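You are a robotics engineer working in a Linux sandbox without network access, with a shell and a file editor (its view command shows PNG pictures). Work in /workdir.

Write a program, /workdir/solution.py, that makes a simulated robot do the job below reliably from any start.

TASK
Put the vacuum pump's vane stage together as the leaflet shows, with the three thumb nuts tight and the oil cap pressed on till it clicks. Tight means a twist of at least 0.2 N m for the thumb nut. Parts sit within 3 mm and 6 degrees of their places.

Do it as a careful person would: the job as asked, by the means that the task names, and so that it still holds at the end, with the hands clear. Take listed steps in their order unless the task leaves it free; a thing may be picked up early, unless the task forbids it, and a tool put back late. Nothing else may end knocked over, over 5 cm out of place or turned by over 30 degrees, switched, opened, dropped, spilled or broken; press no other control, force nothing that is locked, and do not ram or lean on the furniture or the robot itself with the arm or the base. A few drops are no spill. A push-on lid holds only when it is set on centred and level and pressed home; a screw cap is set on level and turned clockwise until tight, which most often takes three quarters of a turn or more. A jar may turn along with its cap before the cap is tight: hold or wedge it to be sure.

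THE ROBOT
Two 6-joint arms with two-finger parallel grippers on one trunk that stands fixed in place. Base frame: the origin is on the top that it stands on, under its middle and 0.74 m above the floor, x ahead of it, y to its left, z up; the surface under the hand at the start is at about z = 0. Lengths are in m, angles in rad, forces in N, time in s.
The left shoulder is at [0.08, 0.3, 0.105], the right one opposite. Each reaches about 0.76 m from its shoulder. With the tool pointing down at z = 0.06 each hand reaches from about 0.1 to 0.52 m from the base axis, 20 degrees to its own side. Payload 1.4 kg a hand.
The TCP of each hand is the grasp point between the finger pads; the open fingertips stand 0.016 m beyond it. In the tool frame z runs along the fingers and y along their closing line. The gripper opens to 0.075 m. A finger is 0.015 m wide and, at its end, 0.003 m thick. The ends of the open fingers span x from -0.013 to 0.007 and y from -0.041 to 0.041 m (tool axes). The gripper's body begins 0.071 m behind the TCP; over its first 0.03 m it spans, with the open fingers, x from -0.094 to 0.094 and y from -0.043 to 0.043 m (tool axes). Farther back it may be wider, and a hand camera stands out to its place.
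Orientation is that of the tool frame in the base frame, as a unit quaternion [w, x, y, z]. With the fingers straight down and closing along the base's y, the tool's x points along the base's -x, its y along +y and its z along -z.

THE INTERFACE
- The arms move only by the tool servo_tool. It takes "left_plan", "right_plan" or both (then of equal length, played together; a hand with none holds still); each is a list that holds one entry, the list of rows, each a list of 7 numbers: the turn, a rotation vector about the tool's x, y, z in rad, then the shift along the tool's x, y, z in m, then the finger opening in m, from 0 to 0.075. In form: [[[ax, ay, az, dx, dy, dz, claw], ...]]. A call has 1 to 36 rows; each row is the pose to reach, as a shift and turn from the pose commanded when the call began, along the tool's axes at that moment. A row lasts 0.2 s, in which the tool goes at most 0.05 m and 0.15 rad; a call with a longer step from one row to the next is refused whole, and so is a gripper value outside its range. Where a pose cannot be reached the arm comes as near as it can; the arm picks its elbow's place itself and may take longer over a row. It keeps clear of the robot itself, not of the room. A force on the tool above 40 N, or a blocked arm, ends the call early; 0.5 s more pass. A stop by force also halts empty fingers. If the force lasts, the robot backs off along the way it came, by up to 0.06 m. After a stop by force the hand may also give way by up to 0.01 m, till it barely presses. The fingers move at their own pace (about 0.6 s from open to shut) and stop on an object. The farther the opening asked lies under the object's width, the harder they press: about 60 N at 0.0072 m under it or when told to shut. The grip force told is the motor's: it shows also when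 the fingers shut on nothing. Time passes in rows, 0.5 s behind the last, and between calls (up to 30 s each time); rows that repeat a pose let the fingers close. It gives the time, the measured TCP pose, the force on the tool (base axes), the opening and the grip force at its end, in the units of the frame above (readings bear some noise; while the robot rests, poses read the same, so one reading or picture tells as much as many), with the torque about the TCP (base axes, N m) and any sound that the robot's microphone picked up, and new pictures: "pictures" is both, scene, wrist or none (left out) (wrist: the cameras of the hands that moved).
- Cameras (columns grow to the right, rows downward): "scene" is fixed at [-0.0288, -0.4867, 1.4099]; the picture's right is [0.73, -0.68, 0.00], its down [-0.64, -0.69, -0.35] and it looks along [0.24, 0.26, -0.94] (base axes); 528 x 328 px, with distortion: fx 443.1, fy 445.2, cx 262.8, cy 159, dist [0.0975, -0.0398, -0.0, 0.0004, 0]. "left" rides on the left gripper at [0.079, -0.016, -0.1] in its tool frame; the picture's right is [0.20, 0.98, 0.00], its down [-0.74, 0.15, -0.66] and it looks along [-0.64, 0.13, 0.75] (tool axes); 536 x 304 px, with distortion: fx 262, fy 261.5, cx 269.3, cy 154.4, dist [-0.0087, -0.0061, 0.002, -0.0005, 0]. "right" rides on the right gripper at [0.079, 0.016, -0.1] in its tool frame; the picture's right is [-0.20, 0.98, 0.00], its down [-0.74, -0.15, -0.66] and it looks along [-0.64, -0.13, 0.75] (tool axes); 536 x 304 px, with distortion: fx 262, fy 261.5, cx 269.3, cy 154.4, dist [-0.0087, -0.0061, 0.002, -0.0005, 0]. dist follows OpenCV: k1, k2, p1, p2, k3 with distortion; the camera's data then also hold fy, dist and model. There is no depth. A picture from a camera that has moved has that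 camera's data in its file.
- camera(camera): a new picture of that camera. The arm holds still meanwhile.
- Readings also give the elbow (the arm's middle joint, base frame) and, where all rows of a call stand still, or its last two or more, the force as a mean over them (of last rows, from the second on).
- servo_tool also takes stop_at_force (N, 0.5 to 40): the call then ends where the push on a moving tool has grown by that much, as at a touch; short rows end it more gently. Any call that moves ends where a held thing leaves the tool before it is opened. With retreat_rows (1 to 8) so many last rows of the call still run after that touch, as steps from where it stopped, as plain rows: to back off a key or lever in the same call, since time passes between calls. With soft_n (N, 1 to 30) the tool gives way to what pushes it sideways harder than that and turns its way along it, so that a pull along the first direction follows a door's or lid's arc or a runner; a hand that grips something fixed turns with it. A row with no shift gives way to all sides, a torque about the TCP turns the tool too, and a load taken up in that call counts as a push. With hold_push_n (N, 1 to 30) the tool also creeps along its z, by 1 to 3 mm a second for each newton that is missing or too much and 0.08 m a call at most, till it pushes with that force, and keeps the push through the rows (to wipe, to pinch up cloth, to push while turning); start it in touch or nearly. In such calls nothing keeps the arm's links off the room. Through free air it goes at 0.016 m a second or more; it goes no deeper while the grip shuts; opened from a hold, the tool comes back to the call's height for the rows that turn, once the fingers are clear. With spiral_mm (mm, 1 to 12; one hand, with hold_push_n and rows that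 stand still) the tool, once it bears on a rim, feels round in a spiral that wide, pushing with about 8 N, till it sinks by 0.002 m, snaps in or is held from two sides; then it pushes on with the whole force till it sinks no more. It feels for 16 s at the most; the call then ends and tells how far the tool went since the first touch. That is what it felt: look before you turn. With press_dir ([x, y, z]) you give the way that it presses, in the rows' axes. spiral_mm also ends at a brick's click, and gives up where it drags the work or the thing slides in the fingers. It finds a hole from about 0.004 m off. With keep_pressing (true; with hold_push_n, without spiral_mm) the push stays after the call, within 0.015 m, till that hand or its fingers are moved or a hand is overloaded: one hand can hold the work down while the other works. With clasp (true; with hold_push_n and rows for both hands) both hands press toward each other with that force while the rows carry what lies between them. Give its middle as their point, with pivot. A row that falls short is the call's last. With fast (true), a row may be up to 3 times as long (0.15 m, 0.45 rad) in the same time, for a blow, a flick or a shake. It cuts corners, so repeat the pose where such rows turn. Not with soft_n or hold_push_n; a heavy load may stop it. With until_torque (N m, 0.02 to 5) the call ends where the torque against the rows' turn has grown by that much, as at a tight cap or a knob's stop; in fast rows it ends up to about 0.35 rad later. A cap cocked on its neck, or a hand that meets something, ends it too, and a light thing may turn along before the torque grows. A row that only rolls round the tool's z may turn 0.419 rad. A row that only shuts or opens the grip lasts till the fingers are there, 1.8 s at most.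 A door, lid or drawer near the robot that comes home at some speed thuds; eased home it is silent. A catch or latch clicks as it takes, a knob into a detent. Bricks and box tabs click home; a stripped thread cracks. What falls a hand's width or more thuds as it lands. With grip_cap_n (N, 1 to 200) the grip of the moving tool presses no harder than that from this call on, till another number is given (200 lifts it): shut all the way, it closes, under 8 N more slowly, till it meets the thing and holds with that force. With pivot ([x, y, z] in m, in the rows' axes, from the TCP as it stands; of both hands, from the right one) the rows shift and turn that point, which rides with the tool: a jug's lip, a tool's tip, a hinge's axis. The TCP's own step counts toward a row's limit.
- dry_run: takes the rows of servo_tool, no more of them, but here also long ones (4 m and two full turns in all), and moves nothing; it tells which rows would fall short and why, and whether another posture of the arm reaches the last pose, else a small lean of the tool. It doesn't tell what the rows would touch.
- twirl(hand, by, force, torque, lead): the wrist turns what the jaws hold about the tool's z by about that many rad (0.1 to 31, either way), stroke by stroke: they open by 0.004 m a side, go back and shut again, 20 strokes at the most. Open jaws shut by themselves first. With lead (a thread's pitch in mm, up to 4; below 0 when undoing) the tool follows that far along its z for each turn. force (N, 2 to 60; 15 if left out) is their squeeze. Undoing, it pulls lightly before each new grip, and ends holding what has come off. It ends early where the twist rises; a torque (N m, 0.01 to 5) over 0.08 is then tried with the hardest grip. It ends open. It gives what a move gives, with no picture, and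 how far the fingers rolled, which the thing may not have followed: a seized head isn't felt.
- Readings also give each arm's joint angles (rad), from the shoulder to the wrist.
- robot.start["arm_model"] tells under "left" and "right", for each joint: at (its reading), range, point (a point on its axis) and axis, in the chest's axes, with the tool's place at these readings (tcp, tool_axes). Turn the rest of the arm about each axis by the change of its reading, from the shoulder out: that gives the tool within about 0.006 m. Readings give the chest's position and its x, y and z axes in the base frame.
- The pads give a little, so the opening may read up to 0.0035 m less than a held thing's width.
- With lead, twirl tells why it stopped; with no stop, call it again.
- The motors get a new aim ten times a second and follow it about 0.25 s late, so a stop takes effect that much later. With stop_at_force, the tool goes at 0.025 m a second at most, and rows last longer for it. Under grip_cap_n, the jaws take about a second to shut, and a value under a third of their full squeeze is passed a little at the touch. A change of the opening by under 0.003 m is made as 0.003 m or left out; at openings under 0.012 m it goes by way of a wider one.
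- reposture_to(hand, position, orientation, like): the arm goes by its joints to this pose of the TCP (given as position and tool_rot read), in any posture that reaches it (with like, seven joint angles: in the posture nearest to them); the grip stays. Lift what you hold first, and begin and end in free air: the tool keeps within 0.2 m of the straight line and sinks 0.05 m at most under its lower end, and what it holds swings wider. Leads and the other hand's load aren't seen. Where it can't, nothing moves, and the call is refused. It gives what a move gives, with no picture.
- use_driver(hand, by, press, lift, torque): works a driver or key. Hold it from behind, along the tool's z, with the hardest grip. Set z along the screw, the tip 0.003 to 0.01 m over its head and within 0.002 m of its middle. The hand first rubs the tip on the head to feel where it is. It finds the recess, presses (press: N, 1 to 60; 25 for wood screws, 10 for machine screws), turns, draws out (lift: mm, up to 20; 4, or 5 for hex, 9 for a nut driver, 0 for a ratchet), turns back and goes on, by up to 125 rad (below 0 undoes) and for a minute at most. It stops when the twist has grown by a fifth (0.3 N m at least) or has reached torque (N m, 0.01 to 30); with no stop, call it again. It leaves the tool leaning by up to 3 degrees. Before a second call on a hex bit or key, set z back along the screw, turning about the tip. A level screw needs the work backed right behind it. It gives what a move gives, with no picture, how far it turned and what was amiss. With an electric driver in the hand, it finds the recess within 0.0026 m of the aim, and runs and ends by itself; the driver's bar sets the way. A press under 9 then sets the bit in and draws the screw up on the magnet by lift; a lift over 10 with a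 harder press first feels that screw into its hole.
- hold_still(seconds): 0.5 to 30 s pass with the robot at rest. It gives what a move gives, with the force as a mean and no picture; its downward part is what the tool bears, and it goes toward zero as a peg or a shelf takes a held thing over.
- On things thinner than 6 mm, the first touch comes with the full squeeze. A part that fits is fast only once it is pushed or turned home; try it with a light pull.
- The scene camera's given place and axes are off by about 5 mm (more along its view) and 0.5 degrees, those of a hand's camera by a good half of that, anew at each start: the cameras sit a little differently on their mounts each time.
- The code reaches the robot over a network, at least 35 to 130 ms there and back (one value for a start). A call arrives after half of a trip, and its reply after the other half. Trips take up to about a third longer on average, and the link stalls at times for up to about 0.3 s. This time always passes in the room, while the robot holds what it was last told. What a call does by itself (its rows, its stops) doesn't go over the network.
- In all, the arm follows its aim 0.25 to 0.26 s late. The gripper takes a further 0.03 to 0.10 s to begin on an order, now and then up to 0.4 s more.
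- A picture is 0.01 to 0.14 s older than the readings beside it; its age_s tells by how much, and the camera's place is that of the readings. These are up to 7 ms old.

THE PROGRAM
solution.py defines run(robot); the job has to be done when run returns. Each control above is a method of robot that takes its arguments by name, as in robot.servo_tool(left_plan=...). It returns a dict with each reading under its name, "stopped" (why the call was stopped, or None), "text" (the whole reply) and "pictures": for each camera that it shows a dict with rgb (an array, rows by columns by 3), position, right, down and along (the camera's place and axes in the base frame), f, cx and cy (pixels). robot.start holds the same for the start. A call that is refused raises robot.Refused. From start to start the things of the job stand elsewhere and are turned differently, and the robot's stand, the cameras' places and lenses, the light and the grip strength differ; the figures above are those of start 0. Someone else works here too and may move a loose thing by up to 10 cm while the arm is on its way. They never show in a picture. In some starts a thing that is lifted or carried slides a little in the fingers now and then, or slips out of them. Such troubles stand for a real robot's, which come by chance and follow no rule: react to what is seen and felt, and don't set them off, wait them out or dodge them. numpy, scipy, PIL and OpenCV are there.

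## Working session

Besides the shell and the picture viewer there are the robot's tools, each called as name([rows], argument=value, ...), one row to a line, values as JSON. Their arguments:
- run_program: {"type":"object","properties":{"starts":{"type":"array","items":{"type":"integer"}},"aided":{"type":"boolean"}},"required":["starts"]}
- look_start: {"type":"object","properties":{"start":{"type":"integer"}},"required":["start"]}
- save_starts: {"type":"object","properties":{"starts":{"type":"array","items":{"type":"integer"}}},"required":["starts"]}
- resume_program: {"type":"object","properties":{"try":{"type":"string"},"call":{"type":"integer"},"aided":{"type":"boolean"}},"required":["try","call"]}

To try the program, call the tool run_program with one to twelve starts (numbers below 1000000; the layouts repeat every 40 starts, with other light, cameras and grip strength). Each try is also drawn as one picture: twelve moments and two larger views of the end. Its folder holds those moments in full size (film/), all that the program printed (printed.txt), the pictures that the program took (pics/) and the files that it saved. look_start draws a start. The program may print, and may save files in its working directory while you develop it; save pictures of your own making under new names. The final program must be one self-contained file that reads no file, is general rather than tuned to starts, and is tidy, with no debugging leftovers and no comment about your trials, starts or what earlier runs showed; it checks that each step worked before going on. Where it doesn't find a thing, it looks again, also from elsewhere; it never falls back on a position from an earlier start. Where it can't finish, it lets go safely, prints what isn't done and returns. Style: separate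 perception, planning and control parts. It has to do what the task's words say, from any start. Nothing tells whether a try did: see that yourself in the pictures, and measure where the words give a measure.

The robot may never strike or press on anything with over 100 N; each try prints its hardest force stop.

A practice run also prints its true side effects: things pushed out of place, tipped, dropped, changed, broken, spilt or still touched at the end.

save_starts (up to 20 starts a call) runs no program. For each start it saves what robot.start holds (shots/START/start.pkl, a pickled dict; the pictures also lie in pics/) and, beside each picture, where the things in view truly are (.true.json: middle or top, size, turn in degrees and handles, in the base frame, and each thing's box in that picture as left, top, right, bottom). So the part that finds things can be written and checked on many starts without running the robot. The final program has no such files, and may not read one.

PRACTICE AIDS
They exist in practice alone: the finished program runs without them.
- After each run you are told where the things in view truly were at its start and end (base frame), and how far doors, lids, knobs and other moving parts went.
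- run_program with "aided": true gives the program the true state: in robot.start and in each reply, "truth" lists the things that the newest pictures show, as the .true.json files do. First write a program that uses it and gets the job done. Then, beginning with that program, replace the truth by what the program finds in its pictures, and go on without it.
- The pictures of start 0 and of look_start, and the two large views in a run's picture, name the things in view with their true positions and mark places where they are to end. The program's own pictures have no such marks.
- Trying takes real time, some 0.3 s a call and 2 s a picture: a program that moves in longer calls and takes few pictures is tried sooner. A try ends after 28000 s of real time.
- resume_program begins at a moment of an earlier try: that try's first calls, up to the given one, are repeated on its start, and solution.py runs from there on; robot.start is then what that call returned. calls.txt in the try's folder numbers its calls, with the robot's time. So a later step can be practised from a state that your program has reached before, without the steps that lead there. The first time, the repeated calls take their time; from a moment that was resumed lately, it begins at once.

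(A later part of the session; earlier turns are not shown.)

```bash
cd /workdir && ls && wc -l src/* dev/*.py && cat src/00_head.py src/01_trace.py src/10_geometry.py
```

```text
build.py
dev
pics
runs
shots
solution.py
src
start0
tmp
    19 src/00_head.py
     2 src/01_trace.py
   126 src/10_geometry.py
   248 src/20_shapes.py
    40 src/25_kinds.py
   284 src/30_perception.py
    81 src/35_world.py
   149 src/50_planning.py
   104 src/60_control.py
    96 src/70_job.py
    30 dev/e1.py
   138 dev/edge.py
    53 dev/harness.py
    64 dev/kin.py
     7 dev/layouts.py
    11 dev/ld.py
    68 dev/mo.py
  1167 dev/sol.py
    22 dev/truth.py
    30 dev/view.py
  2739 total
"""Assembles the vane stage of a vacuum pump with two soft arms and their hand cameras.

The file has six parts: geometry and kinematics, the shapes of the things, perception,
planning, control, and the job itself. Lengths are in m unless a name says mm.
"""
import itertools

import cv2
import numpy as np
from scipy.spatial import ConvexHull
from scipy.spatial.transform import Rotation

MM = 1e-3
DEG = np.pi / 180
X, Y, Z = np.eye(3)


class Trouble(Exception):
    """A step did not work out."""
def trace(*args):
    pass
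# ======================================================================================
# Geometry and kinematics
# ======================================================================================

def norm(v):
    return np.linalg.norm(v, axis=-1)


def unit(v):
    return v / np.maximum(norm(v), 1e-12)[..., None]


def skew(v):
    return np.array([[0, -v[2], v[1]], [v[2], 0, -v[0]], [-v[1], v[0], 0]])


def pose(rotation=np.eye(3), position=(0, 0, 0)):
    T = np.eye(4)
    T[:3, :3], T[:3, 3] = rotation, position
    return T


def shift(*position):
    return pose(position=np.ravel(position))


def spin(axis, angles):
    """The turn (or turns) about an axis through the origin, as 4 x 4 matrices."""
    K = np.zeros((4, 4))
    K[:3, :3] = skew(axis)
    a = np.asarray(angles, float)[..., None, None]
    return np.eye(4) + np.sin(a) * K + (1 - np.cos(a)) * (K @ K)


def twist(d):
    """The pose made of a rotation vector d[:3] and a shift d[3:]."""
    return pose(cv2.Rodrigues(np.array(d[:3], float))[0], d[3:])


def untwist(T):
    return np.r_[Rotation.from_matrix(T[:3, :3]).as_rotvec(), T[:3, 3]]


def inverse(T):
    return pose(T[:3, :3].T, -T[:3, :3].T @ T[:3, 3])


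def apply(T, points):
    return points @ np.swapaxes(T[..., :3, :3], -1, -2) + T[..., None, :3, 3]


def adjoint(T):
    """Carries a small twist from the frame T to the frame that T is given in."""
    A = np.zeros((6, 6))
    A[:3, :3] = A[3:, 3:] = T[:3, :3]
    A[3:, :3] = skew(T[:3, 3]) @ T[:3, :3]
    return A


def angle_between(a, b):
    return np.arccos(np.clip(np.sum(unit(a) * unit(b), axis=-1), -1, 1))


def yaw_of(T):
    return np.arctan2(T[1, 0] - T[0, 1], T[0, 0] + T[1, 1])


DOWN = pose(np.diag([-1.0, 1, -1]))
JOINT_LOW = np.array([-2.583, -1.536, 0.035, -1.536, 0.035, -2.059])
JOINT_HIGH = np.array([3.019, 2.059, 3.054, 1.536, 3.107, 2.059])


class Chain:
    """The nominal kinematics of one arm. Joint vectors and poses may come in stacks."""

    def __init__(self, side):
        self.side = side
        self.base = np.array([0.06, 0.3 * side, 0.105])
        self.points = self.base + np.array([[0, 0, 0], [0.02, 0, 0], [0.02, 0, 0.264], [-0.04, 0, 0.509],
                                            [-0.04, 0, 0.583], [-0.04, 0, 0.583]])
        self.axes = np.array([-side * Z, Y, Y, Y, -side * X, Y])
        self.rest = pose(np.c_[X, side * Z, -side * Y], self.points[5] + [0.044, -0.1663 * side, 0])

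    def links(self, q):
        """The tool's pose, and a point on each joint's axis with its direction."""
        T, points, axes = np.broadcast_to(np.eye(4), q.shape[:-1] + (4, 4)), [], []
        for j, (point, axis) in enumerate(zip(self.points, self.axes)):
            points.append(T[..., :3, :3] @ point + T[..., :3, 3])
            axes.append(T[..., :3, :3] @ axis)
            step = spin(axis, q[..., j])
            step[..., :3, 3] = point - step[..., :3, :3] @ point
            T = T @ step
        return T @ self.rest, np.stack(points, -2), np.stack(axes, -2)

    def tool(self, q):
        return self.links(q)[0]

    def jacobian(self, q, point):
        """Rows: the turn of the tool and the shift of a point that rides with it."""
        _, points, axes = self.links(q)
        return np.r_[axes.T, np.cross(axes, point - points).T]

    def joints(self, T):
        """The joint angles for a tool pose; NaN where the arm is too short."""
        x, z = T[..., :3, 0], T[..., :3, 2]
        wrist = T[..., :3, 3] - 0.1663 * z - 0.044 * x - self.base
        azimuth = np.arctan2(wrist[..., 1], wrist[..., 0])
        out = np.stack([np.cos(azimuth), np.sin(azimuth), 0 * azimuth], -1)
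        lean = np.arctan2((z * out).sum(-1), z[..., 2]) % (2 * np.pi)
        swing = np.arccos(np.clip(-self.side * (z * np.cross(Z, out)).sum(-1), -1, 1))
        a = (wrist * out).sum(-1) - 0.02 - 0.074 * np.sin(lean)
        b = wrist[..., 2] - 0.074 * np.cos(lean)
        upper, lower = 0.264, np.hypot(0.06, 0.245)
        cosine = (a * a + b * b - upper ** 2 - lower ** 2) / (2 * upper * lower)
        bend = np.arccos(np.where(abs(cosine) < 1, cosine, np.nan))
        shoulder = np.arctan2(a, b) - np.arctan2(lower * np.sin(bend), upper + lower * np.cos(bend))
        elbow = bend + np.arctan2(0.06, 0.245)
        unrolled = np.cos(lean)[..., None] * out - np.sin(lean)[..., None] * Z
        roll = np.arctan2((x * np.cross(z, unrolled)).sum(-1), (x * unrolled).sum(-1))
        return np.stack([-self.side * azimuth, shoulder, elbow, lean - shoulder - elbow, swing,
                         -self.side * roll], -1)


def joint_margin(q):
    """How far the joints are from the ends of their ranges; -1 for no solution."""
    return np.nan_to_num(np.minimum(q - JOINT_LOW, JOINT_HIGH - q).min(-1), nan=-1.0)
```

```bash
cd /workdir && cat src/20_shapes.py src/25_kinds.py
```

```text
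# ======================================================================================
# Shapes: the solids and the visible edges of the things (given in mm, kept in m)
# ======================================================================================

class Hull:
    """A convex solid."""

    def __init__(self, corners):
        self.corners = np.array(corners, float)
        planes = np.unique(ConvexHull(self.corners).equations.round(7), axis=0)
        self.normals, self.offsets = planes[:, :3], planes[:, 3]

    def distance(self, points):
        return (points @ self.normals.T + self.offsets).max(-1)

    def hides(self, points, eye, grow):
        height = points @ self.normals.T + self.offsets - grow
        rate = (eye - points) @ self.normals.T
        crossing = -height / np.where(abs(rate) < 1e-12, 1e-12, rate)
        entry = np.where(rate <= -1e-12, crossing, 0).max(1)
        leave = np.where(rate > -1e-12, crossing, 1).min(1)
        return np.maximum(entry, 0) < np.minimum(leave, 1)


class Tube:
    """An upright cylinder, hollow if it has a bore."""

    def __init__(self, x, y, radius, bore, low, high):
        self.centre, self.radius, self.bore, self.low, self.high = np.array([x, y]), radius, bore, low, high
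        self.corners = np.array([[x + radius * np.cos(a), y + radius * np.sin(a), z]
                                 for a in np.arange(8) * np.pi / 4 for z in (low, high)])

    def distance(self, points):
        r = norm(points[..., :2] - self.centre)
        across = np.maximum(r - self.radius, self.bore - r) if self.bore else r - self.radius
        along = np.maximum(self.low - points[..., 2], points[..., 2] - self.high)
        return np.hypot(np.maximum(across, 0), np.maximum(along, 0)) + np.minimum(np.maximum(across, along), 0)

    def hides(self, points, eye, grow):
        ray = eye - points
        rise = np.where(abs(ray[:, 2]) < 1e-12, 1e-12, ray[:, 2])
        a, b = (self.low - grow - points[:, 2]) / rise, (self.high + grow - points[:, 2]) / rise
        entry, leave = np.maximum(np.minimum(a, b), 0), np.minimum(np.maximum(a, b), 1)
        start, way = points[:, :2] - self.centre, ray[:, :2]
        nearest = np.clip(-(start * way).sum(1) / np.maximum((way * way).sum(1), 1e-12), entry, leave)
        r_near, r_in, r_out = (norm(start + t[:, None] * way) for t in (nearest, entry, leave))
        in_wall = np.maximum(r_in, r_out) > self.bore - grow if self.bore else True
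        return (entry < leave) & (r_near < self.radius + grow) & in_wall


class Shape:
    """Solids, sharp edges (as points 1 mm apart) and the sides of upright cylinders."""

    def __init__(self):
        self.solids, self.sides = [], []
        self.points, self.tangents = np.zeros((0, 3)), np.zeros((0, 3))

    def add_edge(self, points, tangents):
        self.points = np.r_[self.points, points * MM]
        self.tangents = np.r_[self.tangents, tangents]

    def line(self, *corners):
        for a, b in zip(np.array(corners[:-1], float), np.array(corners[1:], float)):
            t = np.arange(0.75, norm(b - a) - 0.5, 1.0)[:, None]
            self.add_edge(a + t * unit(b - a), np.tile(unit(b - a), (len(t), 1)))

    def rectangle(self, x0, x1, y0, y1, z):
        self.line((x0, y0, z), (x1, y0, z), (x1, y1, z), (x0, y1, z), (x0, y0, z))

    def circle(self, x, y, z, radius, outside=()):
        """A level circle, less its arcs that lie inside the discs (x, y, radius)."""
        a = np.linspace(0, 2 * np.pi, int(2 * np.pi * radius), endpoint=False)
        points = np.c_[x + radius * np.cos(a), y + radius * np.sin(a), z + 0 * a]
        keep = np.ones(len(a), bool)
        for disc in outside:
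            keep &= norm(points[:, :2] - disc[:2]) > disc[2] - 0.01
        self.add_edge(points[keep], np.c_[-np.sin(a), np.cos(a), 0 * a][keep])

    def block(self, x0, x1, y0, y1, z0, z1, top=True, uprights=True, foot=False):
        self.solids.append(Hull(np.array(list(itertools.product((x0, x1), (y0, y1), (z0, z1)))) * MM))
        for z in [z1] * top + [z0] * foot:
            self.rectangle(x0, x1, y0, y1, z)
        for x, y in itertools.product((x0, x1), (y0, y1)) if uprights else ():
            self.line((x, y, z0), (x, y, z1))

    def cylinder(self, x, y, radius, z0, z1, bore=0.0, top=True, foot=False, sides=True, outside=()):
        self.solids.append(Tube(*np.array([x, y, radius, bore, z0, z1]) * MM))
        for z in [z1] * top + [z0] * foot:
            self.circle(x, y, z, radius, outside)
        if sides:
            self.sides.append(self.solids[-1])

    def finish(self):
        self.corners = np.concatenate([solid.corners for solid in self.solids])
        self.middle = (self.corners.min(0) + self.corners.max(0)) / 2
        self.radius = norm(self.corners - self.middle).max()
        return self

    def edges(self, eye):
        """Edge points and their directions as seen from eye, whether hidden or not."""
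        points, tangents = [self.points], [self.tangents]
        for tube in self.sides:
            away = eye[:2] - tube.centre
            spread = np.arccos(min(1.0, tube.radius / max(norm(away), 1e-9)))
            z = np.arange(tube.low + 0.75 * MM, tube.high - 0.5 * MM, MM)
            for a in np.arctan2(away[1], away[0]) + np.array([-spread, spread]):
                rim = tube.centre + tube.radius * np.array([np.cos(a), np.sin(a)])
                points.append(np.c_[np.tile(rim, (len(z), 1)), z])
                tangents.append(np.tile(Z, (len(z), 1)))
        return np.concatenate(points), np.concatenate(tangents)

    def hides(self, points, eye, grow):
        hidden = np.zeros(len(points), bool)
        for solid in self.solids:
            hidden |= solid.hides(points, eye, grow)
        return hidden

    def distance(self, points):
        return np.min([solid.distance(points) for solid in self.solids], axis=0)


def on_bolt_circle(*degrees):
    return [(47.0 * np.cos(a * DEG), 47.0 * np.sin(a * DEG)) for a in degrees]


STUDS = on_bolt_circle(0, 120, 240)
DOWELS = on_bolt_circle(60, 300)
SHAFT = (-3.0, 0.0)
PLATE_MM, STUD_MM, STAGE_MM, COVER_MM = 52.0, 51.0, 28.0, 8.5
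PIN_PLACES = [(0, -22, 4), (0, 22, 4)]
VANE_PLACES = [(0, y, 4) for y in (-57, -19, 19, 57)]


def pump_shape():
    """The origin is the middle of the bolt circle, on top of the plate."""
    s = Shape()
    s.block(-61, 61, -62, 62, -15.3, 0, foot=True)
    s.block(-59.5, 59.5, -60.7, 60.7, -44.3, -15.3, top=False)
    s.block(-65, 65, -88, 88, -PLATE_MM, -44.3, uprights=False)
    s.block(SHAFT[0] - 4.6, SHAFT[0] + 4.6, -4.6, 4.6, 0, 24.5)
    for x, y in STUDS:
        s.cylinder(x, y, 3.9, 0, STUD_MM)
    for x, y in DOWELS:
        s.circle(x, y, 0, 4.77)
    return s.finish()


def lugged_disc(s, radius, bore, height, lugs, lug_radius, hole_radius):
    discs = [(0, 0, radius)] + [(x, y, lug_radius) for x, y in lugs]
    s.cylinder(0, 0, radius, 0, height, bore=bore, foot=True, outside=discs)
    for x, y in lugs:
        s.cylinder(x, y, lug_radius, 0, height, foot=True, outside=discs)
        s.circle(x, y, height, hole_radius)


def ring_shape():
    s = Shape()
    lugged_disc(s, 38.1, 30.3, STAGE_MM, STUDS + DOWELS, 10.15, 4.9)
    s.circle(0, 0, STAGE_MM, 30.3)
    s.circle(0, 0, 0, 30.3)
    return s.finish()


def cover_shape():
    s = Shape()
    lugged_disc(s, 38.2, 0, COVER_MM, STUDS, 10.8, 4.5)
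    s.cylinder(0, 0, 13, COVER_MM, 23.2, foot=True)
    s.cylinder(0, 0, 5.9, 23.2, 31, foot=True)
    return s.finish()


def rotor_shape():
    s = Shape()
    s.cylinder(0, 0, 26, 0, STAGE_MM, foot=True)
    s.rectangle(-5.23, 5.23, -5.23, 5.23, STAGE_MM)
    slot = np.array([[25.8, -3.29, STAGE_MM], [9.7, -3.29, STAGE_MM], [9.7, 3.29, STAGE_MM], [25.8, 3.29, STAGE_MM]])
    for quarter in spin(Z, np.arange(4) * np.pi / 2):
        s.line(*apply(quarter, slot))
    return s.finish()


def pin_shape():
    s = Shape()
    s.cylinder(0, 0, 3.92, 0.8, 33, top=False, foot=True)
    s.circle(0, 0, 34, 3.1)
    return s.finish()


def vane_shape():
    s = Shape()
    s.block(-7.7, 7.7, -2.8, 2.8, 0, 27, foot=True)
    return s.finish()


def nut_shape():
    s = Shape()
    s.cylinder(0, 0, 8.5, 0, 11.3, top=False, foot=True)
    s.cylinder(0, 0, 13, 11.3, 22, top=False, foot=True)
    s.circle(0, 0, 22, 12.4)
    s.circle(0, 0, 22, 4.35)
    return s.finish()


def cap_shape():
    s = Shape()
    s.cylinder(0, 0, 11, 0, 16, foot=True)
    return s.finish()


def rack_shape(width, length, height, foot_length):
    s = Shape()
    s.block(-width, width, -length, length, 4, height)
    s.block(-12, 12, -foot_length, foot_length, 0, 4, uprights=False)
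    return s.finish()


# Levels of a finger from its tip backward: z, the x of its back edge, its thickness.
FINGER = np.array([[15, -6.7, 2.8], [-12.2, -29.8, 7.5], [-48.7, -65, 22.5], [-70, -93, 24.5]])
FINGER_FRONT = 5.7


def finger_shape(gap, camera_y):
    """Both fingers in the tool frame, with the edges that the hand's camera sees well."""
    s = Shape()
    for side in (-1, 1):
        def corner(x, y, z):
            return x, side * (gap / MM / 2 + y), z
        levels = [[corner(x, y, z) for x in (FINGER_FRONT, back) for y in (0, thick)] for z, back, thick in FINGER]
        s.solids += [Hull(np.array(a + b) * MM) for a, b in zip(levels, levels[1:])]
        tip = corner(5.52, 0, 14.96)
        s.line(tip, corner(5.52, 2.8, 14.96), corner(5.75, 7.52, -12.23), corner(5.94, 22.53, -48.66))
        if gap > 12 * MM and gap / 2 - side * camera_y > 4 * MM:
            s.line(tip, corner(-6.73, 0, 14.75), corner(-29.76, 0.78, -12), corner(-55.27, 2.67, -40))
    return s.finish()


def hand_spheres(gap):
    """Spheres (x, y, z, radius) in the tool frame that fill the fingers, the gripper and its camera."""
    spheres = []
    for z in (13.5, 10, 6, 1, -5, -12, -20, -30, -42, -56):
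        back, thick = (np.interp(-z, -FINGER[:, 0], FINGER[:, k]) for k in (1, 2))
        r = thick / 2
        for x in np.linspace(FINGER_FRONT - r, back + r, int((FINGER_FRONT - back) / max(1.6 * r, 5)) + 1):
            spheres += [(x, side * (gap / MM / 2 + r), z, r) for side in (-1, 1)]
    spheres += [(x, y, -86, 18) for x in (-78, -44, -10) for y in (-48, -16, 16, 48)]
    spheres += [(x, y, -98, 27) for x in (30, 70) for y in (-18, 18)]
    spheres += [(-44, 0, z, 40) for z in (-125, -166)]
    return np.array(spheres) * MM
ALL_ROUND = np.arange(0, 360, 15)
PITCHES = (-20, -10, 0, 10, 20, 30, 40, 50)


def pinches(yaws, width, floor, top, at=(0, 0), cost=0.0, pitches=PITCHES):
    """Ways to pinch a thing from above between two heights: (tool pose in the thing, width, cost).
    The fingers close level, across the yaw, and may lean about their closing line."""
    found = []
    for yaw, pitch in itertools.product(np.asarray(yaws) * DEG, np.asarray(pitches) * DEG):
        beyond = ((top - floor) / 2 - FINGER_FRONT * abs(np.sin(pitch))) / np.cos(pitch)
        tool = (shift(np.array([*at, (top + floor) / 2]) * MM) @ spin(Z, yaw) @ spin(Y, -pitch) @ DOWN
                @ shift(0, 0, (beyond - FINGER[0, 0]) * MM))
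        found.append((tool, width * MM, cost + 2 * (pitch - 10 * DEG) ** 2))
    return found


class Kind:
    """A kind of thing: its shape, the turns about its axis that change nothing, and its grips."""

    def __init__(self, name, shape, turns=(0,), grips=(), weight=0.0):
        self.name, self.shape, self.weight = name, shape, weight
        self.turns = spin(Z, np.asarray(turns) * DEG)
        self.round = len(turns) > 4
        self.height = shape.corners[:, 2].max()
        self.grips, self.widths, self.costs = (np.array([grip[k] for grip in grips]) for k in range(3))


PUMP = Kind("pump base", pump_shape())
PIN_RACK = Kind("pin rack", rack_shape(15, 38, 14.8, 60), (0, 180))
VANE_RACK = Kind("vane rack", rack_shape(16, 74, 12.5, 94), (0, 180))
PIN = Kind("dowel pin", pin_shape(), ALL_ROUND, pinches(ALL_ROUND, 8, 19, 34))
ROTOR = Kind("rotor", rotor_shape(), (0, 90, 180, 270),
             pinches([a for a in ALL_ROUND if 20 < a % 90 < 70], 52, 10, 28), 0.4)
RING = Kind("stator ring", ring_shape(), grips=[
    grip for a in (30, 90, 150, 165, 180, 195, 210, 270, 330)
    for grip in pinches((a - 90, a + 90), 7.8, 15, 28, (34.2 * np.cos(a * DEG), 34.2 * np.sin(a * DEG)))], weight=0.5)
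VANE = Kind("vane", vane_shape(), (0, 180), pinches((0, 180), 5.6, 17, 27) + pinches((90, 270), 15.4, 17, 27, cost=1.5))
COVER = Kind("end cover", cover_shape(), (0, 120, 240), pinches(ALL_ROUND, 26, 11, 23), 0.3)
NUT = Kind("thumb nut", nut_shape(), ALL_ROUND, pinches(ALL_ROUND, 26, 9, 22))
CAP = Kind("oil cap", cap_shape(), ALL_ROUND, pinches(ALL_ROUND, 22, 4, 16))
```

```bash
cd /workdir && cat src/30_perception.py src/35_world.py
```

```text
# ======================================================================================
# Perception: one Kalman filter holds the errors of both arms and the poses of all things.
# It is fed by fitting the edges of the shapes to the pictures.
# ======================================================================================

def spread(tilt, yaw, across, height):
    """Standard deviations of a pose, from degrees and mm."""
    return np.array([tilt * DEG, tilt * DEG, yaw * DEG, across * MM, across * MM, height * MM])


class Belief:
    """The joint covariance of all estimates. Each estimate keeps its own mean."""

    def __init__(self):
        self.cov, self.members = np.zeros((0, 0)), []

    def add(self, member, size):
        self.cov = np.pad(self.cov, (0, size))
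        self.members.append(member)
        return np.arange(len(self.cov) - size, len(self.cov))

    def loosen(self, slot, sigma, keep=1.0):
        self.cov[slot] *= np.reshape(keep, (-1, 1))
        self.cov[:, slot] *= keep
        self.cov[slot, slot] += np.square(sigma)

    def relation(self, a, b):
        """The pose of frame b in frame a, and how it depends on the estimates."""
        Tb = b.pose()
        return inverse(a.pose()) @ Tb, adjoint(inverse(Tb)) @ (b.jacobian() - a.jacobian())

    def update(self, a, b, measured, information, pull=np.zeros(6)):
        """Takes in a measurement of the pose of b in a."""
        total = np.zeros(len(self.cov))
        for _ in range(3):
            T, J = self.relation(a, b)
            gain = self.cov @ J.T @ np.linalg.inv(np.eye(6) + information @ J @ self.cov @ J.T)
            step = gain @ (pull + information @ (untwist(inverse(T) @ measured) + J @ total)) - total
            for member in self.members:
                member.correct(step[member.slot])
            total += step
            if abs(step).max() < 2e-3:
                break
        self.cov -= gain @ information @ J @ self.cov
        self.cov = (self.cov + self.cov.T) / 2


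class Frame:
    """An estimated pose, relative to a parent frame or to the base frame."""

    def __init__(self, belief, parent=None, local=np.eye(4), sigma=np.zeros(6)):
        self.belief, self.slot = belief, belief.add(self, 6)
        self.put(parent, local, sigma)

    def put(self, parent, local, sigma):
        self.parent, self.local = parent, local
        self.belief.loosen(self.slot, sigma, keep=0.0)

    def correct(self, step):
        self.local = self.local @ twist(step)

    def pose(self):
        return self.local if self.parent is None else self.parent.pose() @ self.local

    def jacobian(self):
        J = np.zeros((6, len(self.belief.cov))) if self.parent is None else self.parent.jacobian()
        J[:, self.slot] += adjoint(self.pose())
        return J


class Hand:
    """Where the tool truly is: each joint differs from its reading by an offset, by sag under
    weight and by some slack that changes as the arm moves."""

    SLACK = np.full(6, 2.5e-3)

    def __init__(self, belief, name):
        side = 1 if name == "left" else -1
        self.belief, self.name, self.chain = belief, name, Chain(side)
        self.slot, self.errors = belief.add(self, 18), np.zeros((3, 6))
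        belief.loosen(self.slot, np.r_[np.full(6, 0.04), np.full(6, 0.04), self.SLACK])
        self.q, self.gap, self.load, self.finger_looks = None, 0.075, 0.0, 0
        axes = Rotation.from_matrix(np.array([[0.203 * side, 0.9792, 0], [-0.7385, 0.1531 * side, -0.6567],
                                              [-0.643, 0.1333 * side, 0.7542]]).T).as_matrix()
        self.camera = Frame(belief, self, pose(axes, [0.0787, -0.0164 * side, -0.1002]), spread(0.25, 0.25, 2.5, 3))

    def correct(self, step):
        self.errors += step.reshape(3, 6)

    def moved_to(self, q):
        if self.q is not None:
            keep = np.exp(-(abs(q - self.q) + 0.02 * np.tanh(norm(q - self.q) / 0.01)) / 0.25)
            self.errors[2] *= keep
            self.belief.loosen(self.slot[12:], self.SLACK * np.sqrt(1 - keep ** 2), keep)
        self.q = q

    def levers(self, q):
        T, points, axes = self.chain.links(q)
        hand, held = apply(T, np.array([[-0.035, 0, -0.1]])), T[..., None, :3, 3]
        return (np.cross(hand - points + self.load * (held - points), -Z) * axes).sum(-1)

    def error(self, q):
        return self.errors[0] + self.errors[1] * self.levers(q) + self.errors[2]

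    def pose_at(self, q):
        return self.chain.tool(q + self.error(q))

    def pose(self):
        return self.pose_at(self.q)

    def joints_for(self, T):
        """The joint readings at which the tool truly has the pose (or poses) T."""
        true = self.chain.joints(T)
        return true - self.error(true - self.error(true))

    def jacobian(self):
        J = np.zeros((6, len(self.belief.cov)))
        by_joint = self.chain.jacobian(self.q + self.error(self.q), np.zeros(3))
        J[:, self.slot] = np.c_[by_joint, by_joint * self.levers(self.q), by_joint]
        return J

    def fingers(self):
        return finger_shape(self.gap, self.camera.local[1, 3])


class Picture:
    """A picture with its lens, prepared for finding edges."""

    def __init__(self, data, covered_rows=0):
        self.rgb = data["rgb"].astype(np.float32)
        self.focal = np.array([data["f"], data.get("fy", data["f"])])
        self.centre = np.array([data["cx"], data["cy"]])
        self.dist = np.array(data.get("dist", np.zeros(5)), float)
        self.size = np.array([self.rgb.shape[1], self.rgb.shape[0] - covered_rows])
        r, g, b = np.moveaxis(self.rgb, 2, 0)
        self.channels = np.dstack([cv2.GaussianBlur((r + g + b) / 3, (0, 0), 0.6),
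                                   cv2.GaussianBlur(1.3 * (r - g), (0, 0), 0.9),
                                   cv2.GaussianBlur(0.4 * (r + g) - 0.8 * b, (0, 0), 0.9)])
        self.slopes = [cv2.Sobel(self.channels, -1, *d) / 8 for d in ((1, 0), (0, 1))]
        self.grain = max(0.6, float(np.median(norm(self.slopes[0]))))
        self.maps = {}

    def project(self, points):
        p = points[..., :2] / np.maximum(points[..., 2:], 1e-3)
        x, y = p[..., 0], p[..., 1]
        k1, k2, p1, p2, _ = self.dist
        r2 = np.minimum(x * x + y * y, 2.0)
        k = 1 + k1 * r2 + k2 * r2 * r2
        bent = np.stack([x * k + 2 * p1 * x * y + p2 * (r2 + 2 * x * x), y * k + p1 * (r2 + 2 * y * y) + 2 * p2 * x * y], -1)
        return bent * self.focal + self.centre

    def shows(self, uv, border=2):
        return ((uv > border) & (uv < self.size - 1 - border)).all(-1)

    def sample(self, image, uv, interpolation=cv2.INTER_LINEAR):
        return cv2.remap(image, uv.astype(np.float32), None, interpolation, borderMode=cv2.BORDER_REPLICATE)

    def nearest_edges(self, uv, normals, reach):
        """The offset of the best edge along each normal, and its weight from 0 (none) to 1."""
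        offsets = np.arange(-reach - 1, reach + 1.01, 0.5)
        beside = np.c_[-normals[:, 1], normals[:, 0]]
        line = uv[:, None] + offsets[:, None] * normals[:, None]
        profile = sum(self.sample(self.channels, line + k * beside[:, None], cv2.INTER_CUBIC) for k in (-1, 0, 1)) / 3
        slope = norm(profile[:, 2:] - profile[:, :-2])
        before, peak, after, offsets = slope[:, :-2], slope[:, 1:-1], slope[:, 2:], offsets[2:-2]
        is_edge = (peak >= before) & (peak > after) & (peak > 2 * self.grain)
        merit = is_edge * np.sqrt(peak) * np.exp(-0.5 * (offsets / (0.7 * reach)) ** 2)
        best = np.arange(len(uv)), merit.argmax(1)
        a, b, c = before[best], peak[best], after[best]
        return (offsets[best[1]] + 0.25 * (a - c) / np.minimum(a - 2 * b + c, -1e-6),
                is_edge[best] * b / (b + 4 * self.grain))

    def edge_maps(self, blur):
        """For eight directions of the normal: how much each pixel looks like such an edge."""
        if None not in self.maps:
            across = [norm(self.slopes[0] * np.cos(a) + self.slopes[1] * np.sin(a)) for a in np.arange(8) * np.pi / 8]
            strength = [np.maximum(across[k] - across[k - 4], 0).astype(np.float32) for k in range(8)]
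            self.maps[None] = [s / (s + 4 * self.grain) for s in strength]
        if blur not in self.maps:
            box = np.ones((2 * int(blur / 1.5) + 1,) * 2)
            self.maps[blur] = np.array([cv2.GaussianBlur(cv2.dilate(m, box), (0, 0), 0.7 * blur) for m in self.maps[None]])
        return self.maps[blur]

    def edge_score(self, uv, normals, blur):
        """The mean of the edge maps over the last axis of the points."""
        direction = np.round(np.arctan2(normals[..., 1], normals[..., 0]) * 8 / np.pi).astype(int) % 8
        u, v = (np.clip(uv[..., k] + 0.5, 0, self.size[k] - 1).astype(int) for k in (0, 1))
        return self.edge_maps(blur)[direction, v, u].mean(-1)


class Outline:
    """The edges of a shape that a picture should show when the shape has the pose T in the camera.
    Blockers are other shapes with their poses in the camera."""

    def __init__(self, picture, shape, T, blockers=(), most=700):
        self.picture = picture
        eye = inverse(T)[:3, 3]
        points, tangents = shape.edges(eye)
        seen = apply(T, points)
        uv = picture.project(seen)
        length = norm(picture.project(seen + MM * tangents @ T[:3, :3].T) - uv) * (seen[:, 2] > 0.03) * picture.shows(uv)
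        self.spacing = max(2.0, length.sum() / most)
        chosen = np.flatnonzero(np.diff(np.floor(np.cumsum(length) / self.spacing), prepend=0))
        chosen = chosen[~shape.hides(points[chosen], eye, -0.2 * MM)]
        for other, pose_of_other in blockers:
            into = inverse(pose_of_other)
            chosen = chosen[~other.hides(apply(into, seen[chosen]), into[:3, 3], 0.7 * MM)]
        self.points, self.tangents = points[chosen], tangents[chosen]
        self.length = len(chosen) * self.spacing

    def at(self, T):
        """Pixels, unit normals, and how the pixels move with a small twist of the shape."""
        seen = apply(T, self.points)
        depth = np.maximum(seen[:, 2], 0.02)
        lens = np.zeros((len(seen), 2, 3))
        lens[:, 0, 0] = lens[:, 1, 1] = 1
        lens[:, :, 2] = -seen[:, :2] / depth[:, None]
        by_shift = (lens * self.picture.focal[:, None] / depth[:, None, None]) @ T[:3, :3]
        along = unit(np.einsum("nij,nj->ni", by_shift, self.tangents))
        by_turn = np.cross(self.points[:, None], by_shift)
        return self.picture.project(seen), np.c_[along[:, 1], -along[:, 0]], np.concatenate([by_turn, by_shift], 2)

    def search(self, T, cov, count=3):
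        """The few poses, within the spread cov about T, that lay the outline best on edges."""
        uv, normals, J = (a[::max(1, len(self.points) // 160)] for a in self.at(T))
        root = np.linalg.cholesky(cov + 1e-12 * np.eye(6))
        _, pixels, ways = np.linalg.svd(np.einsum("ni,nij->nj", normals, J @ root) / np.sqrt(len(uv)), full_matrices=False)
        step = 1.5
        while np.prod(2 * np.floor(3.2 * pixels / step) + 1) > 60000:
            step *= 1.1
        axes = [np.arange(-n, n + 1) * step / max(p, 1e-9) for p, n in zip(pixels, np.floor(3.2 * pixels / step))]
        grid = np.stack(np.meshgrid(*axes), -1).reshape(-1, len(axes))
        grid = grid[norm(grid) < 3.5]
        twists = grid @ ways @ root.T
        moved = uv.astype(np.float32) + np.tensordot(twists.astype(np.float32), J.astype(np.float32), (1, 2))
        score = self.picture.edge_score(moved, normals, round(step / 1.5)) * (1 - 0.012 * norm(grid) ** 2)
        found, least = [], 0.85 * score.max()
        while len(found) < count and score.max() >= least:
            best = score.argmax()
            found.append(T @ twist(twists[best]))
            score[norm((grid - grid[best]) * pixels) < 1.6 * step] = -1
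        return found

    def refine(self, T, prior, cov, reaches):
        """Pulls the outline onto the edges nearby; the prior pose holds it with the spread cov."""
        stiffness = np.linalg.inv(cov + 1e-12 * np.eye(6))
        for reach in reaches:
            uv, normals, J = self.at(T)
            offsets, weights = self.picture.nearest_edges(uv, normals, reach)
            J = np.einsum("ni,nij->nj", normals, J)
            step = np.zeros(6)
            for _ in range(2):
                robust = weights / (1 + ((offsets - J @ step) / (0.3 * reach)) ** 2)
                information = J.T @ (J * robust[:, None]) * self.spacing
                pull = J.T @ (robust * offsets) * self.spacing
                step = np.linalg.solve(information + stiffness, pull + stiffness @ untwist(inverse(T) @ prior))
            T = T @ twist(step)
        support = np.mean(np.minimum(1.5 * weights, 1) * np.exp(-0.5 * ((offsets - J @ step) / 0.6) ** 2))
        return Sighting(T, information, pull - information @ step, support, self.length)


class Sighting:
    """A pose fitted to a picture: how well it is pinned down, and what share of the outline agrees."""

    def __init__(self, T, information, pull, support, length):
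        soften = np.linalg.inv(np.eye(6) + information * spread(0.06, 0.06, 0.08, 0.08) ** 2)
        self.T, self.information, self.pull = T, soften @ information, soften @ pull
        self.support, self.length = support, length

    def surprise(self, prior, cov):
        """How badly this disagrees with a prior pose of the spread cov (a chi-square)."""
        miss = untwist(inverse(prior) @ self.T)
        return miss @ np.linalg.solve(np.eye(6) + self.information @ cov, self.information @ miss)


def fit_shape(picture, shape, prior, cov, blockers=()):
    """Fits a shape to a picture near its expected pose in the camera; None if it is out of sight."""
    outline = Outline(picture, shape, prior, blockers)
    if outline.length < 24:
        return None
    tries = [outline.refine(T, prior, cov, (3, 2)) for T in outline.search(prior, cov)]
    best = max(tries, key=lambda t: t.support)
    outline = Outline(picture, shape, best.T, blockers)
    return outline.refine(best.T, prior, cov, (2, 1.5, 1.5)) if outline.length >= 24 else None
class Thing(Frame):
    """A thing of the job. Its parent is the hand that holds it, the thing it sits in, or None."""

    def __init__(self, belief, kind, parent, local, sigma):
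        super().__init__(belief, parent, local, sigma)
        self.kind, self.shape, self.name = kind, kind.shape, kind.name
        self.seen = None  # in the newest picture: True, False (missing) or None (out of sight)
        self.fitted = False


class World:
    """Both hands and all things found so far."""

    def __init__(self):
        self.belief = Belief()
        self.hands = {name: Hand(self.belief, name) for name in ("left", "right")}
        self.things, self.picture = [], None

    def add(self, kind, local, sigma, parent=None):
        self.things.append(Thing(self.belief, kind, parent, local, sigma))
        return self.things[-1]

    def all(self, kind):
        return [thing for thing in self.things if thing.kind is kind]

    def held_by(self, hand):
        return next((thing for thing in self.things if thing.parent is hand), None)

    def blockers(self, hand, thing=None):
        """What may hide the thing from the hand's camera, with the poses in that camera."""
        into = inverse(hand.camera.pose())
        found = [(hand.fingers(), inverse(hand.camera.local))]
        for other in self.things:
            if other is not thing:
                if thing is not None:
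                    a, b = (apply(into @ t.pose(), t.shape.middle[None])[0] for t in (thing, other))
                    if angle_between(a, b) > 1.3 * (thing.shape.radius / norm(a) + other.shape.radius / norm(b)):
                        continue
                found.append((other.shape, into @ other.pose()))
        return found

    def look(self, hand, data):
        """Brings the estimates in line with a new picture from the hand's camera."""
        self.picture = Picture(data, covered_rows=48)
        if self.held_by(hand) is None and hand.gap > 0.014 and hand.finger_looks < 8:
            self.sight_fingers(hand)
        eye = hand.camera.pose()[:3, 3]
        for thing in sorted(self.things, key=lambda t: norm(t.pose()[:3, 3] - eye) / t.shape.radius):
            thing.seen = self.sight(hand, thing)

    def sight_fingers(self, hand):
        T, J = self.belief.relation(hand.camera, hand)
        fit = fit_shape(self.picture, hand.fingers(), T, 2 * J @ self.belief.cov @ J.T)
        if fit and fit.support > 0.6:
            self.belief.update(hand.camera, hand, fit.T, 0.3 * fit.information, 0.3 * fit.pull)
            hand.finger_looks += 1

    def sight(self, hand, thing):
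        T, J = self.belief.relation(hand.camera, thing)
        if norm(T[:3, 3]) > 0.2 + 3 * thing.shape.radius:
            return None
        cov = J @ self.belief.cov @ J.T
        if thing.parent is hand:
            jolt = spread(4, 3, 1.5, 1.5)
        elif thing.parent is None and len(thing.kind.grips):
            jolt = spread(0.1, 4, 2.5, 0.1)
        else:
            jolt = spread(0.5, 0.5, 0.8, 0.8)
        fit = fit_shape(self.picture, thing.shape, T, 2 * cov + np.diag(jolt ** 2), self.blockers(hand, thing))
        trace("sight", hand, thing, fit, T, cov)
        if fit is None or fit.length < 30 + 1.2 * thing.shape.radius / MM:
            return None
        if fit.support < 0.45:
            return False
        if fit.surprise(T, cov) > 25:
            if len(thing.kind.grips):
                self.belief.loosen(thing.slot, jolt)
            else:
                self.belief.loosen(hand.slot[12:], 2 * hand.SLACK)
        self.belief.update(hand.camera, thing, fit.T, fit.information, fit.pull)
        return True
```

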